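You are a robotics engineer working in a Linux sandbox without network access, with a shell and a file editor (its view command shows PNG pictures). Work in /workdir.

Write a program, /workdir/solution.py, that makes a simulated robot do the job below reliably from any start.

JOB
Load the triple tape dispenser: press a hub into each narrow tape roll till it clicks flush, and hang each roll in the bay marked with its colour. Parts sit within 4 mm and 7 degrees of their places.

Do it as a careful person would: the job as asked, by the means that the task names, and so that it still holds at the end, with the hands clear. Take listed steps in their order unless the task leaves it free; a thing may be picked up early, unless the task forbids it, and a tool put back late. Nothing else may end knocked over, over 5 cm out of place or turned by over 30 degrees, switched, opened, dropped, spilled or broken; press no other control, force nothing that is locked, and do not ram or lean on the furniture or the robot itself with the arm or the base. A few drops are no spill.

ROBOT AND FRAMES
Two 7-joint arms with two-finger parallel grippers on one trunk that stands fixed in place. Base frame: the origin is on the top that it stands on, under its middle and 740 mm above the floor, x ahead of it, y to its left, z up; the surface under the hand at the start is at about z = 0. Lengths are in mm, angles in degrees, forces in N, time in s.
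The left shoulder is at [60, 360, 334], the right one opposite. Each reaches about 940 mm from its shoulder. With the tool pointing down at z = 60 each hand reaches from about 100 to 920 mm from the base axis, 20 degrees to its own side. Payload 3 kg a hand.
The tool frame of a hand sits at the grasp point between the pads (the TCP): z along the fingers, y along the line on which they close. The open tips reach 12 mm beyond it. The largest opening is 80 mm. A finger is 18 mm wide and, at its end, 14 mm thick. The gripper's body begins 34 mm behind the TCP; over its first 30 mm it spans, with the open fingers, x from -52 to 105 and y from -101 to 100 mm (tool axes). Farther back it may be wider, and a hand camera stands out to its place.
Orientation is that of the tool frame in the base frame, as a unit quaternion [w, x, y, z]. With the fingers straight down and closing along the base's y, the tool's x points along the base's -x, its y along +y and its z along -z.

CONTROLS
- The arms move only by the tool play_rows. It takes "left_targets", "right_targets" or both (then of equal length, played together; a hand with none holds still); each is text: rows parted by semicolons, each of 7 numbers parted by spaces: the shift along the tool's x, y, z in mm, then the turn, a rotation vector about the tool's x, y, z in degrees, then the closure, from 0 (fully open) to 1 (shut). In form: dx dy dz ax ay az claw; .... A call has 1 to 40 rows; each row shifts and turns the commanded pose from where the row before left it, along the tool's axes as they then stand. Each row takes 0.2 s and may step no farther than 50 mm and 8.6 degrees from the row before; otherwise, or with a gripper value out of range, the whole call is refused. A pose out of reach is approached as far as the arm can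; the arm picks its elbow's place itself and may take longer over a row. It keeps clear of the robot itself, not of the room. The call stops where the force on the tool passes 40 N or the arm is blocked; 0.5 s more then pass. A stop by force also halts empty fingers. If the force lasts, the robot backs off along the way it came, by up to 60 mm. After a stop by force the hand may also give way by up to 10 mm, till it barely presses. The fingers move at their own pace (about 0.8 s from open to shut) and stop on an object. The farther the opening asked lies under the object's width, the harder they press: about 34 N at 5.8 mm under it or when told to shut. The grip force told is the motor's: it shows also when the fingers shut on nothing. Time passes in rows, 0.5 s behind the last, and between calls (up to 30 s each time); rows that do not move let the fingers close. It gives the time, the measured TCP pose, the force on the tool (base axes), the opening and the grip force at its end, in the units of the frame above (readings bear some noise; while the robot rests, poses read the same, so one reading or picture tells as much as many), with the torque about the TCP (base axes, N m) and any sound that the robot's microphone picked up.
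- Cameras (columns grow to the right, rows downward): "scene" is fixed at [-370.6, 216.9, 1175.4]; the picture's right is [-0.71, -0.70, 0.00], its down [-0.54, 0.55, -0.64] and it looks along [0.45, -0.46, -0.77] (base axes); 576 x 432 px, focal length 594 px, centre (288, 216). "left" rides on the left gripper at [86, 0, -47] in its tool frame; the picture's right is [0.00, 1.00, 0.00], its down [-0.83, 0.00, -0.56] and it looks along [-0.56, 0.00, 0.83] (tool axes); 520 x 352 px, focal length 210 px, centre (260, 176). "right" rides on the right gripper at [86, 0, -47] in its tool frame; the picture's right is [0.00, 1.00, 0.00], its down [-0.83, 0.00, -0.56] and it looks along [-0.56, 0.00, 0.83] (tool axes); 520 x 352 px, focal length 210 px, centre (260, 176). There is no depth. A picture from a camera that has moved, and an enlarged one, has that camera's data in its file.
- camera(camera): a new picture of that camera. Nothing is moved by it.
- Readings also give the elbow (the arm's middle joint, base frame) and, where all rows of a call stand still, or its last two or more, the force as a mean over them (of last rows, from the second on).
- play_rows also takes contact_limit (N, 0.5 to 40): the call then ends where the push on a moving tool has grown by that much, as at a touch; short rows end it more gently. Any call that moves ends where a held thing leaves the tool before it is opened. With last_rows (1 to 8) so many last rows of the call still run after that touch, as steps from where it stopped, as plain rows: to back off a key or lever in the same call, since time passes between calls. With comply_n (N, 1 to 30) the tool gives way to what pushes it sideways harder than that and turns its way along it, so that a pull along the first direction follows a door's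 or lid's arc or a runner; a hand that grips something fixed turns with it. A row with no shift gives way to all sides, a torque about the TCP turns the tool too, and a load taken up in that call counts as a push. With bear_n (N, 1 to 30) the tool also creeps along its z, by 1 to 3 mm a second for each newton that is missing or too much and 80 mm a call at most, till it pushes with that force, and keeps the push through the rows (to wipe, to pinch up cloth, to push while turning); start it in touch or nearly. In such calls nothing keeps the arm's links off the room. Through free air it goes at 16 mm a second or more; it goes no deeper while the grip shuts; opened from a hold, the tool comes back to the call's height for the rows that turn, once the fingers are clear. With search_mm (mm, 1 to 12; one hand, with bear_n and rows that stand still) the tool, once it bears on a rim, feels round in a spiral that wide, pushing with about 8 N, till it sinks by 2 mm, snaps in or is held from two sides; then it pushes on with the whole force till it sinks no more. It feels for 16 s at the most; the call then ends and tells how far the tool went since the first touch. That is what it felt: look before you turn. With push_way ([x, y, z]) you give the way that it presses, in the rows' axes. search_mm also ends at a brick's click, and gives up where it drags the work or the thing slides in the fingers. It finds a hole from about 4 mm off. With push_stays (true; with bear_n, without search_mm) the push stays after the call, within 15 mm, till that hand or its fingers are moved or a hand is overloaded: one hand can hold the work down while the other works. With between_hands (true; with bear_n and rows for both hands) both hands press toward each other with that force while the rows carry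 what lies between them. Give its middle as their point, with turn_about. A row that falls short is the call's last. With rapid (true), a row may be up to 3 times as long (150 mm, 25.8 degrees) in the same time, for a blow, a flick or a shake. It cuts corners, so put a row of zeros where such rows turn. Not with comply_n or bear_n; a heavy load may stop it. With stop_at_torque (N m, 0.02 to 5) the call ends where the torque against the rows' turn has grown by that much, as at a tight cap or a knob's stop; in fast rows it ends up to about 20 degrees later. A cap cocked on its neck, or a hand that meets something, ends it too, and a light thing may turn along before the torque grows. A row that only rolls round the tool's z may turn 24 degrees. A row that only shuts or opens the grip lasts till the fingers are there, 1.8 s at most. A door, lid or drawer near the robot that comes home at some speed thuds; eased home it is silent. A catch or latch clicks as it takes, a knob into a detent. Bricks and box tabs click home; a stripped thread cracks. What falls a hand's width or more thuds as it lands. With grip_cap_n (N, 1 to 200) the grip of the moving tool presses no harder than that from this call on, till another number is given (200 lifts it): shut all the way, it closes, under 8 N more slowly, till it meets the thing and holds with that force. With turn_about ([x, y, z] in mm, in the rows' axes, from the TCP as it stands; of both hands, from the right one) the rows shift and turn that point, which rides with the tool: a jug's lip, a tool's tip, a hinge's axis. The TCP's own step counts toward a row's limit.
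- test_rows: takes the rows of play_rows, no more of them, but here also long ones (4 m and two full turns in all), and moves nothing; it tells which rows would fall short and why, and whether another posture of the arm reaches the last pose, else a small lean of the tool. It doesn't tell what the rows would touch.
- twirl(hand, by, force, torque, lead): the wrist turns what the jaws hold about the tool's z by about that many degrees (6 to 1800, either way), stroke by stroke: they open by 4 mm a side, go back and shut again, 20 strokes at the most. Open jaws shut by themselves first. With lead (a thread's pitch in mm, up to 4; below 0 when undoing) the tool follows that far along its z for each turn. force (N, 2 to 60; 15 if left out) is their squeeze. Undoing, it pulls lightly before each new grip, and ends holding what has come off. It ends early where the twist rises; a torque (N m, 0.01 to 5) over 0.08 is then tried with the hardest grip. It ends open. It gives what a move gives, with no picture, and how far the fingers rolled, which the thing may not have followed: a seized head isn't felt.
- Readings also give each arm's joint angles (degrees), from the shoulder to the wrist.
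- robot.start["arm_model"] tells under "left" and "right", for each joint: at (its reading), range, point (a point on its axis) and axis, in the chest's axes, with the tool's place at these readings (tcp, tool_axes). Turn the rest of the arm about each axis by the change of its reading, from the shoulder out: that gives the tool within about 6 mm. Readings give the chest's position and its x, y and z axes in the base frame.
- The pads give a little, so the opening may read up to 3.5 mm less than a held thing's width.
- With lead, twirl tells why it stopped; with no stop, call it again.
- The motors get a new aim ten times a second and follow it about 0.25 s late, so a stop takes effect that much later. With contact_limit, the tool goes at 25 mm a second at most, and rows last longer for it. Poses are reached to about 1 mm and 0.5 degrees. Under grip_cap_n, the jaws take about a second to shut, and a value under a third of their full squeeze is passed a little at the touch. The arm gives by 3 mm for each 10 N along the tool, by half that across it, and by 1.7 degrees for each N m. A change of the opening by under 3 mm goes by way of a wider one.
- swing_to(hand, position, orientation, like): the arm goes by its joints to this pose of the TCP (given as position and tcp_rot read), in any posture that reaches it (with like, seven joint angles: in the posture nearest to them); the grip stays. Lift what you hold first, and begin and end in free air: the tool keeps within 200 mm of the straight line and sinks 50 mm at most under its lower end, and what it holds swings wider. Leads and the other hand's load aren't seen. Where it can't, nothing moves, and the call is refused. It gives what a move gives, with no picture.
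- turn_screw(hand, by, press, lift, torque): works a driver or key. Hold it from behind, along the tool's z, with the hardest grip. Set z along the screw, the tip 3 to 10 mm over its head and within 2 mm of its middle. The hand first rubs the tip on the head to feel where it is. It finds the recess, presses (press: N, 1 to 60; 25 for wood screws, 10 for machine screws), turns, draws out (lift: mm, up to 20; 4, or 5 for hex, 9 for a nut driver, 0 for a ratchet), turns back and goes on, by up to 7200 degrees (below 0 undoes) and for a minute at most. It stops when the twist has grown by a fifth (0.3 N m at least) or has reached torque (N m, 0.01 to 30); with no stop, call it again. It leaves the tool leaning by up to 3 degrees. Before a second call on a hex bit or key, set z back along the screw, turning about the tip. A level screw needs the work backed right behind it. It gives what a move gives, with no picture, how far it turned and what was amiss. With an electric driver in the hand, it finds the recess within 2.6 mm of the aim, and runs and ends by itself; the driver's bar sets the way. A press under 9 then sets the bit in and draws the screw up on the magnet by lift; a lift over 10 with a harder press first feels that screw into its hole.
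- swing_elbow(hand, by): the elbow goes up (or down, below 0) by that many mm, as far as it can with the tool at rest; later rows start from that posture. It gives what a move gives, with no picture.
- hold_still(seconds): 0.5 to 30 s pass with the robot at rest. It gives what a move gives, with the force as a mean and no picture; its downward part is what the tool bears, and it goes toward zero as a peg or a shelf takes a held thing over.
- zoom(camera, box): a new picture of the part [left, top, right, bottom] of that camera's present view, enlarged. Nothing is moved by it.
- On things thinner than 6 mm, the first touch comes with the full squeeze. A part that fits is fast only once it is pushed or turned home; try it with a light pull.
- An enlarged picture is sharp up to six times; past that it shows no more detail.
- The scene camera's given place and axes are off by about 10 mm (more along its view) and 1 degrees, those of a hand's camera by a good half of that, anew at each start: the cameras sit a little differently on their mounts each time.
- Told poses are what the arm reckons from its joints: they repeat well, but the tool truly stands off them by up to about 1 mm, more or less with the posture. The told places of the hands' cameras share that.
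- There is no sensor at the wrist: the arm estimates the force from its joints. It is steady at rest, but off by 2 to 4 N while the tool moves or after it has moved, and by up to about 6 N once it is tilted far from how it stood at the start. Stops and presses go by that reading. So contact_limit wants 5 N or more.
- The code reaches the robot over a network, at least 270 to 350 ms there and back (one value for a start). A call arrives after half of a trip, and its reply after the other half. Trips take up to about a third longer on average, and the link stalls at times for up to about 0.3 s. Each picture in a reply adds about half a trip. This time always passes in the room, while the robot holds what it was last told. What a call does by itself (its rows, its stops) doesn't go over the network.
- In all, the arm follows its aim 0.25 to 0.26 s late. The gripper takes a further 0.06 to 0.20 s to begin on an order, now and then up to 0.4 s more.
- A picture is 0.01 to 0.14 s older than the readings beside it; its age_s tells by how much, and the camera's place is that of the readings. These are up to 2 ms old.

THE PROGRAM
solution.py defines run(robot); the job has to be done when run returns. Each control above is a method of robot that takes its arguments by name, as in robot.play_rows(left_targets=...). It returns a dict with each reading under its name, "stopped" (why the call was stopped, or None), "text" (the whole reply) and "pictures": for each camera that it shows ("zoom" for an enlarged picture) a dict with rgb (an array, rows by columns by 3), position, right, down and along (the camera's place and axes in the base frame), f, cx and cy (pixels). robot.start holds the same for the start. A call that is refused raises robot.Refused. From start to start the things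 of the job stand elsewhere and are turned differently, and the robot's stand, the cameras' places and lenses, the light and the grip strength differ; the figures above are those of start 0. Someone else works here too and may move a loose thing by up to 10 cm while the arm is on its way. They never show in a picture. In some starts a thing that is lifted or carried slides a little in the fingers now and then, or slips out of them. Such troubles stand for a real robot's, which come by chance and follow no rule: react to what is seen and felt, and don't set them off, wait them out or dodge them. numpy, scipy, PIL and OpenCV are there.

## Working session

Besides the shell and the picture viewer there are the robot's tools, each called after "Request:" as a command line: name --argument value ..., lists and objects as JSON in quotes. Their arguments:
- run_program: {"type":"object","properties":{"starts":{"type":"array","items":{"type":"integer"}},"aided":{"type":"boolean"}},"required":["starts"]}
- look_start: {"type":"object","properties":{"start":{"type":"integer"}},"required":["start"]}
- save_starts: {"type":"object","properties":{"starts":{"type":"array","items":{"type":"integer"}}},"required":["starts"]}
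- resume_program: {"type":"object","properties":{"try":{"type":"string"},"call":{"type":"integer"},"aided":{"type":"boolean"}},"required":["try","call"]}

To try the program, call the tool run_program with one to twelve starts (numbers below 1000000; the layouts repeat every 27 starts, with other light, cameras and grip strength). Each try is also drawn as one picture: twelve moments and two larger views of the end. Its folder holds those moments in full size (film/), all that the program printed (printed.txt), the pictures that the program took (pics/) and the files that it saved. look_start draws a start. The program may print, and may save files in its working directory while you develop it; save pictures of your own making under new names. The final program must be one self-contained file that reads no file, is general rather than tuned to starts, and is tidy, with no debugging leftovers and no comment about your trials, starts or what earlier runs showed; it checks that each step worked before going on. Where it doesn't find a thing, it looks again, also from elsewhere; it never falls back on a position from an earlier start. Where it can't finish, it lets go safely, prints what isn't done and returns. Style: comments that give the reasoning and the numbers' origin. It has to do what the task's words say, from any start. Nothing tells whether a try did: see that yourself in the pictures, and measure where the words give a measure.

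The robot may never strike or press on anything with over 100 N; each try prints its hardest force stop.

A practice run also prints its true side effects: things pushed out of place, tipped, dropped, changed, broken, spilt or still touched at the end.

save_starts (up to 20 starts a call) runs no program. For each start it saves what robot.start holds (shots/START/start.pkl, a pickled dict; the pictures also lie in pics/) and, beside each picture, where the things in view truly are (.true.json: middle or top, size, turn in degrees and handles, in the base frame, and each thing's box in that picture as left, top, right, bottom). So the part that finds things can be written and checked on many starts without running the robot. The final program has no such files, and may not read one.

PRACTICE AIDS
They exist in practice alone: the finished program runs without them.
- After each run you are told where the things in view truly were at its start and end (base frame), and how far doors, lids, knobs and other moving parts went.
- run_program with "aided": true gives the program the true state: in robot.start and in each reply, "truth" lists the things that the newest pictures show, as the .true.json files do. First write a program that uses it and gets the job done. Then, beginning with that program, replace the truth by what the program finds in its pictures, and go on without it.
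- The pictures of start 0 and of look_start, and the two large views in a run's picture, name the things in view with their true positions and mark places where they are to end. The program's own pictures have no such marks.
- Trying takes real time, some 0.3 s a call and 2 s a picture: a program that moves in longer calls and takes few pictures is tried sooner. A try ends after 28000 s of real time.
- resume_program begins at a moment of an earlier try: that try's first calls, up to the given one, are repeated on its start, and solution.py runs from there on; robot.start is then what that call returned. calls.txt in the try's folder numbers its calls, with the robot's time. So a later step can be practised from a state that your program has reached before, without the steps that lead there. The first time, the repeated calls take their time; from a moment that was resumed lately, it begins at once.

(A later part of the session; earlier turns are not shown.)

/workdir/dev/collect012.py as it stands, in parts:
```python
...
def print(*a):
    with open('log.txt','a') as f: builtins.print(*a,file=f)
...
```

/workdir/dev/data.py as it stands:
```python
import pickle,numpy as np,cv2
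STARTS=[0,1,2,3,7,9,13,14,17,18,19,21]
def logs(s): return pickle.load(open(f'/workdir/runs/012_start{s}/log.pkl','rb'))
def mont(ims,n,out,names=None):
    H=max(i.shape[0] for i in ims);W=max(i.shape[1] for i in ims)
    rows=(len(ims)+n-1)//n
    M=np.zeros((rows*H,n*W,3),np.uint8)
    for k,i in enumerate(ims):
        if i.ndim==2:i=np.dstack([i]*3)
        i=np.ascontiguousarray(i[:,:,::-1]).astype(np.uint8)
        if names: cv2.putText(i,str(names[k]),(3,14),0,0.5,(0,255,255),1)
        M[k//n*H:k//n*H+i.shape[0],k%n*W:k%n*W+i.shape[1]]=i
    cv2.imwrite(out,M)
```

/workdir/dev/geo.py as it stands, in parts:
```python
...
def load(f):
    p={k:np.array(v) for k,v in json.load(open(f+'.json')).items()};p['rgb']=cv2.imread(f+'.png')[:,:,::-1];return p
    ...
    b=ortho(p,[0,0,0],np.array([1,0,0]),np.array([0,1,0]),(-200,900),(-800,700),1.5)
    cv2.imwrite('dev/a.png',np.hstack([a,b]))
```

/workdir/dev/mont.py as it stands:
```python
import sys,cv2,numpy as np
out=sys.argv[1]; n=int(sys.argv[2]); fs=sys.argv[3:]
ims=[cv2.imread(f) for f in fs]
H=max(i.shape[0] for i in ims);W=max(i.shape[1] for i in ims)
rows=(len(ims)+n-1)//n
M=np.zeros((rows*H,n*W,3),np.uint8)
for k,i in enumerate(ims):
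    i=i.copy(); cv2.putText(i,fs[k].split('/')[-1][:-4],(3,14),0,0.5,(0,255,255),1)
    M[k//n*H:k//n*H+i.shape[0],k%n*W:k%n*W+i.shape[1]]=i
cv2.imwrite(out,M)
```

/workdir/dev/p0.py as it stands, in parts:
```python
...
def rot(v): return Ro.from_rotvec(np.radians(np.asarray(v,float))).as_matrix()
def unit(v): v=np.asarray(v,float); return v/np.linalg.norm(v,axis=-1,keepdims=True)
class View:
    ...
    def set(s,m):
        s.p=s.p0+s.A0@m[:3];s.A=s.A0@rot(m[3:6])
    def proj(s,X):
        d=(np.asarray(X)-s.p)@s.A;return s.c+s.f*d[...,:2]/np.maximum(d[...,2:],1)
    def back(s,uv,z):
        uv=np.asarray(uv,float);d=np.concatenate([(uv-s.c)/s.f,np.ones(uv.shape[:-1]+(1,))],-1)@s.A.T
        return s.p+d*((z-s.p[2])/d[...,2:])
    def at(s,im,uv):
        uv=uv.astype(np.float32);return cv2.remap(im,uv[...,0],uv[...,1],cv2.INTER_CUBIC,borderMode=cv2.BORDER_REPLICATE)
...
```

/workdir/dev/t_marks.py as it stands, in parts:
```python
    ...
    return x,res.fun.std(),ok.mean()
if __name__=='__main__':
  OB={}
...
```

```bash
cd /workdir && cat > dev/t_ba.py <<'E'
import sys;sys.path.insert(0,'dev')
from data import *
from p0 import *
OB=pickle.load(open('dev/ob.pkl','rb'))
CA=np.array([[0,-0.8269,-0.5623],[1,0,0],[0,-0.5623,0.8269]]);CP=np.array([85.8,0,-47.5])
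CAL={}
allr=[];E=[];M=[]
for s in STARTS:
    L=logs(s);ob,hubs,D=OB[s];V=[View(e['pic']) for e in L]
    sh=np.mean([v.p0-v.A0@CA.T@CP-e['pose'][0] for v,e in zip(V,L)],0)
    for v in V:v.p0=v.p0-sh;v.set(np.zeros(6))
    ob=[o for o in ob if unit(V[o[0]].p-V[o[0]].back(o[2],45))[2]>0.6]
    X0=np.array([np.median([V[o[0]].back(o[2],93 if j<3 else hubs[j-3][2]+21) for o in ob if o[1]==j],0) for j in range(6)])
    def res(x):
        X=X0+np.c_[x[8:].reshape(6,2),[x[6]]*3+[0]*3];out=[]
        for v in V:v.set(x[:6])
        for k,j,uv,_ in ob:
            v=V[k];out.append((v.proj(X[j])-uv)/(0.1+0.2*210/((X[j]-v.p)@v.A[:,2])))
        return np.r_[np.ravel(out),x[:3]/5,x[3:6]/0.6,x[7],x[6]/1,(np.linalg.norm(X[0]-X[2])-100)/.05]
    r=least_squares(res,np.zeros(20),loss='soft_l1');x=r.x;X=X0+np.c_[x[8:].reshape(6,2),[x[6]]*3+[0]*3];res(x)
    e=(X[3:]-hubs)[:,:2];E.append(e);allr.append(r.fun[:-7]);yaw=np.degrees(np.arctan2(*(X[2]-X[0])[1::-1]));Rd=rot([0,0,yaw]);m=(X[:3]-D['centre'])@Rd;M.append(m)
    print(s,x[:7],'rms %.2f'%r.fun[:-7].std(),e.ravel(),m[1,:2],round(yaw,1),D['yaw']);CAL[s]=dict(V=V,X=X,yaw=yaw,L=L,mount=x[:6],shift=sh)
print(np.concatenate(allr).std(),np.concatenate(E).mean(0),np.concatenate(E).std(0),np.mean(M,0).ravel(),np.std(M,0)[1])
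pickle.dump(CAL,open('dev/cal.pkl','wb'))
E
python dev/t_ba.py
```

```text
0 [ 0.6  -1.61  0.2   0.5  -0.48 -0.29  0.18] rms 0.46 [-0.67 -0.26 -0.48 -0.05 -0.12  0.04] [ -0.44 -86.17] -92.8 -93.0
1 [-2.3   4.57  5.34 -0.14 -0.33  0.32  0.28] rms 0.37 [ 0.1   0.08 -0.09  0.36 -0.5  -0.36] [  0.39 -85.66] -87.1 -87.0
2 [ 5.83  3.87  0.44 -0.15  0.42 -0.06 -0.14] rms 0.41 [ 0.33 -0.47  0.59 -0.17  0.14  0.06] [ -0.37 -85.41] -86.6 -87.0
3 [-2.79 -0.48  8.15  0.19 -0.4   0.63  0.25] rms 0.48 [ 0.52 -0.43  0.65 -0.38  0.54  0.12] [ -0.5  -86.27] 95.9 96.0
7 [ 1.1  -4.24  5.44  0.38 -0.32 -0.31  0.12] rms 0.65 [ 0.6  -0.89 -0.6  -1.67  0.24 -0.86] [  1.14 -86.46] -90.4 -90.0
9 [-0.07  5.94 -8.23 -0.4   0.25 -0.07 -0.2 ] rms 0.47 [ 0.06 -0.11  0.16 -0.5  -0.   -0.49] [  0.84 -86.15] -90.1 -90.0
13 [-0.94 -4.32 -3.2   0.66 -0.52 -0.62  0.36] rms 0.42 [-0.39  0.35 -0.22 -0.27  0.41 -0.54] [  0.21 -86.09] -90.9 -91.0
14 [ 1.96 -2.76 -4.2  -0.39  0.35 -0.22 -0.25] rms 0.52 [ 0.37 -0.26 -0.08  0.28  0.05 -0.27] [ -0.42 -85.79] -93.1 -93.0
17 [-4.45  2.31  7.64  0.27  0.45 -0.13  0.18] rms 0.35 [-1.16  0.22 -1.71  0.56 -0.7   0.39] [ -0.68 -86.83] -87.7 -88.0
18 [ 4.19  0.59  2.77 -0.15 -0.77  0.15  0.34] rms 0.43 [ 0.23 -0.01  0.12 -0.13  0.6   0.01] [ -0.15 -86.1 ] 93.5 94.0
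19 [-0.61  2.19 -6.56  0.2   0.17 -0.19 -0.19] rms 0.59 [ 0.58  0.18 -0.16  0.    0.16 -0.36] [  0.11 -85.5 ] 88.9 89.0
21 [ 3.27 -0.99 -4.47 -0.61 -0.07 -0.2  -0.02] rms 0.41 [ 0.63 -0.53  0.5  -0.72  0.51 -0.33] [ -0.36 -86.87] 88.2 88.0
0.47153032597299105 [ 0.03 -0.21] [0.53 0.43] [-50.02 -86.14  47.08  -0.02 -86.11  47.08  49.98 -86.14  47.08] [0.55 0.45 0.21]
```

```bash
cd /workdir && cat > dev/t.py <<'E'
import sys;sys.path.insert(0,'dev')
from data import *
from p0 import *
CAL=pickle.load(open('dev/cal.pkl','rb'))
def orth(s,k,O,ex,ey,xr,yr,st):
    C=CAL[s];R=rot([0,0,C['yaw']]);D=C['X'][1]+R@[0,86,0];D[2]=0;v=C['V'][k]
    X,Y=np.meshgrid(np.arange(*xr,st),np.arange(*yr,st)[::-1])
    P=D+(np.array(O)+X[...,None]*ex+Y[...,None]*ey)@R.T
    return v.at(v.raw,v.proj(P)).astype(float),(v.p-D)@R
def grid(im,xr,yr,st):
    im=np.ascontiguousarray(np.clip((im/255)**0.7*300,0,255).astype(np.uint8));H=im.shape[0]
    for x in range(int(np.ceil(xr[0]/10))*10,xr[1],10):
        u=int((x-xr[0])/st);cv2.putText(im,str(x),(u-10,H-5),0,0.35,(255,255,0))
        for y in range(int(np.ceil(yr[0]/10))*10,yr[1],10):
            v=H-1-int((y-yr[0])/st);cv2.circle(im,(u,v),1,(255,255,0),-1);cv2.putText(im,str(y),(0,v+4),0,0.35,(255,255,0))
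    return im
I=np.eye(3)
if __name__=='__main__':
  ims=[];nm=[]
  for s in (0,2,9,14,3,21):
    _,c=orth(s,4,[0,0,0],I[1],I[2],(0,1),(0,1),1);print(s,c)
    im,c=orth(s,4,[np.sign(c[0])*78,0,0],I[1],I[2],(-115,115),(-10,110),0.3);ims.append(grid(im,(-115,115),(-10,110),0.3));nm.append(s)
  mont(ims,2,'dev/a.png',nm)
E
python dev/t.py; cp dev/t.py dev/t_orth.py; ls runs/005_start5/pics
```

```text
0 [238.19 -13.   246.1 ]
2 [198.87  58.26 249.15]
9 [248.47  10.91 257.83]
14 [201.05  92.19 249.46]
3 [-150.37  -83.68  240.36]
21 [-216.74   55.82  251.36]
000_left.json
000_left.png
000_right.json
000_right.png
000_scene.json
000_scene.png
003_right.json
003_right.png
006_right.json
006_right.png
007_zoom.json
007_zoom.png
009_right.json
009_right.png
010_zoom.json
010_zoom.png
014_right.json
014_right.png
015_zoom.json
015_zoom.png
020_right.json
020_right.png
022_right.json
022_right.png
023_zoom.json
023_zoom.png
029_left.json
029_left.png
030_zoom.json
030_zoom.png
032_left.json
032_left.png
033_zoom.json
033_zoom.png
036_zoom.json
036_zoom.png
037_right.json
037_right.png
```

View /workdir/dev/a.png

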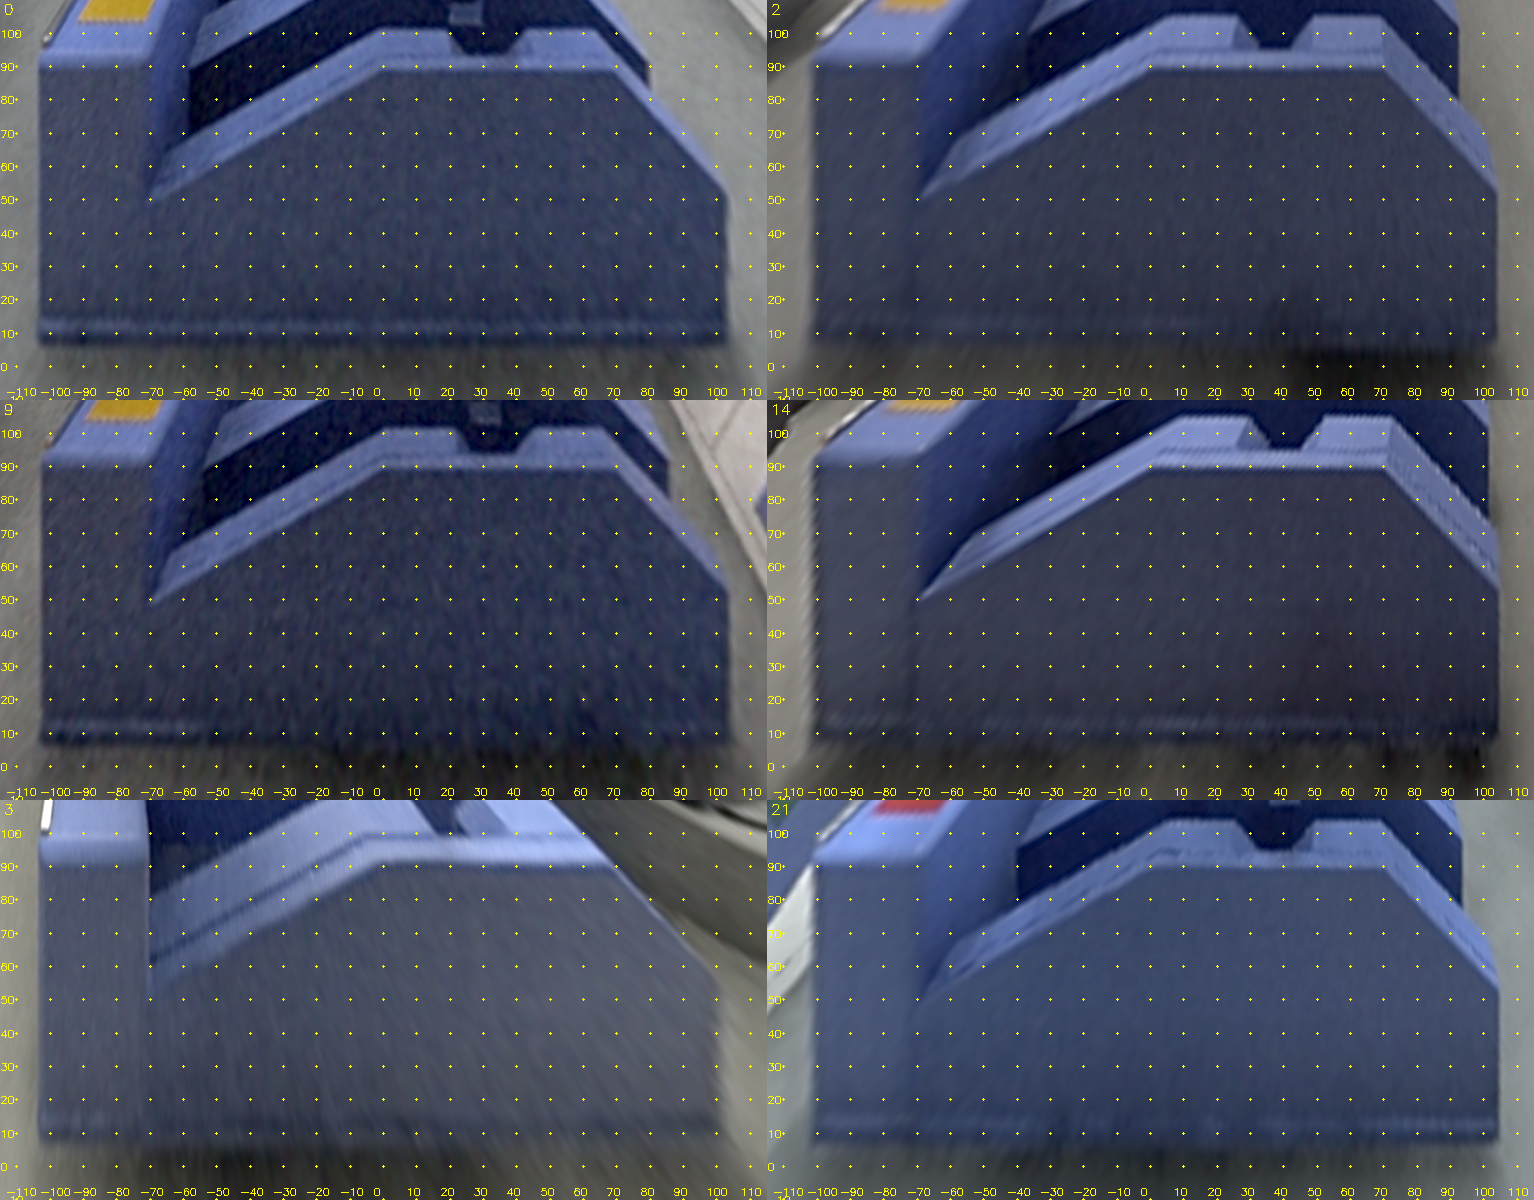

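```bash
cd /workdir && cat > dev/t.py <<'E'
import sys;sys.path.insert(0,'dev')
from t_orth import *
ims=[]
for z in (90,92):
    a=np.mean([orth(s,6,[0,0,z],I[0],I[1],(-85,85),(-10,80),0.12)[0] for s in STARTS if s not in(7,17)],0)
    ims.append(grid(a,(-85,85),(-10,80),0.12))
mont(ims,1,'dev/a.png')
ims=[]
for s in STARTS:
  for k in (3,5,10,11):
    _,c=orth(s,k,[0,0,0],I[1],I[2],(0,1),(0,1),1)
    if abs(c[0])>60 and abs(c[1]-35)<70 and len(ims)<12:
        im,c=orth(s,k,[-np.sign(c[0])*64,0,0],I[1],I[2],(0,70),(50,100),0.18)
        if im.std()>15:ims.append(grid(im*1.5,(0,70),(50,100),0.18));print(s,k,c)
mont(ims,4,'dev/b.png')
E
python dev/t.py
```

```text
2 10 [-101.26   65.32  195.29]
19 10 [ 64.27  82.05 228.07]
19 11 [130.31   0.09 228.07]
21 10 [181.36  42.57 244.49]
```

View /workdir/dev/a.png

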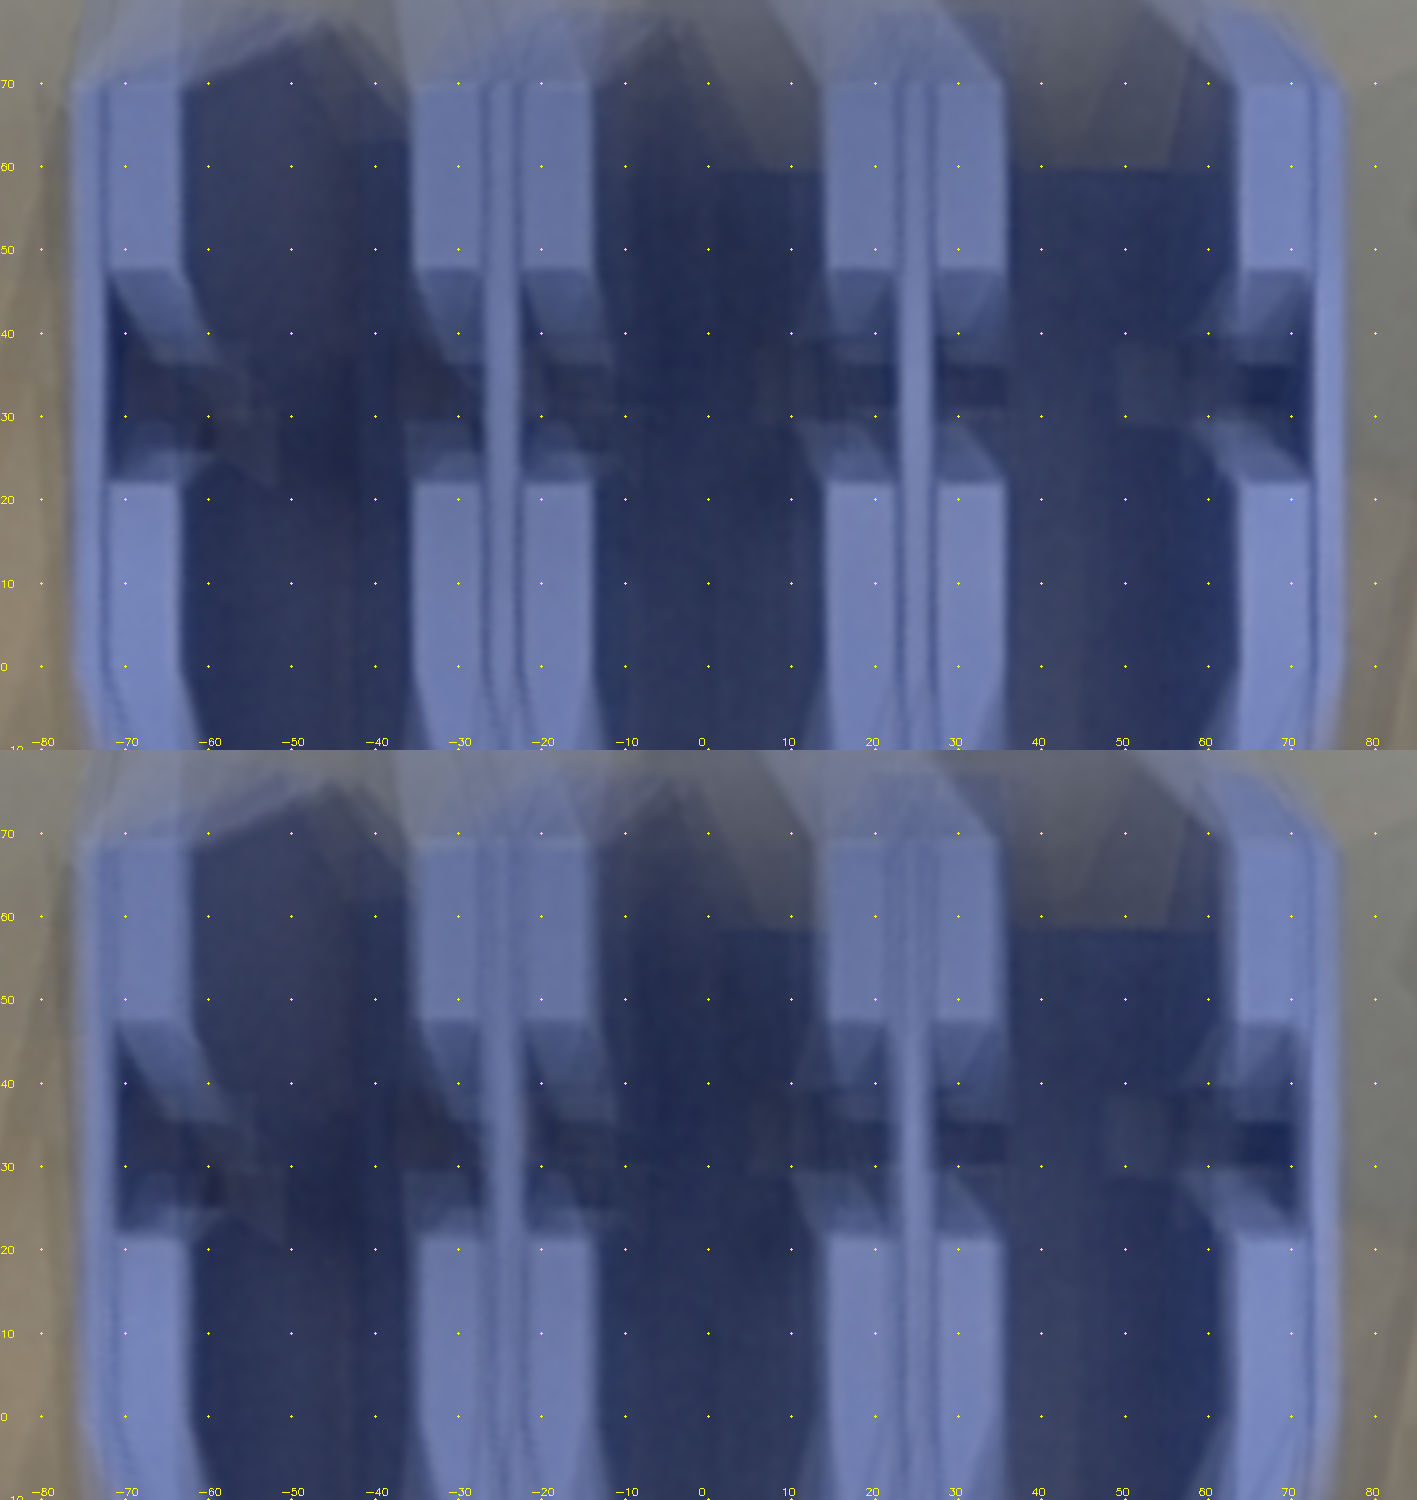

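```bash
cd /workdir && ls runs/006_start5/pics runs/011_start5/pics | grep png; python dev/mont.py dev/m0.png 3 $(ls runs/006_start5/pics/*.png runs/011_start5/pics/*.png | grep -v 000_ | head -9) runs/005_start5/pics/02[023]_*.png
```

```text
000_left.png
000_right.png
000_scene.png
033_right.png
036_right.png
039_right.png
042_right.png
050_right.png
054_right.png
129_left.png
130_right.png
133_left.png
135_right.png
137_left.png
138_scene.png
141_right.png
146_left.png
148_right.png
152_right.png
153_scene.png
156_left.png
157_right.png
```

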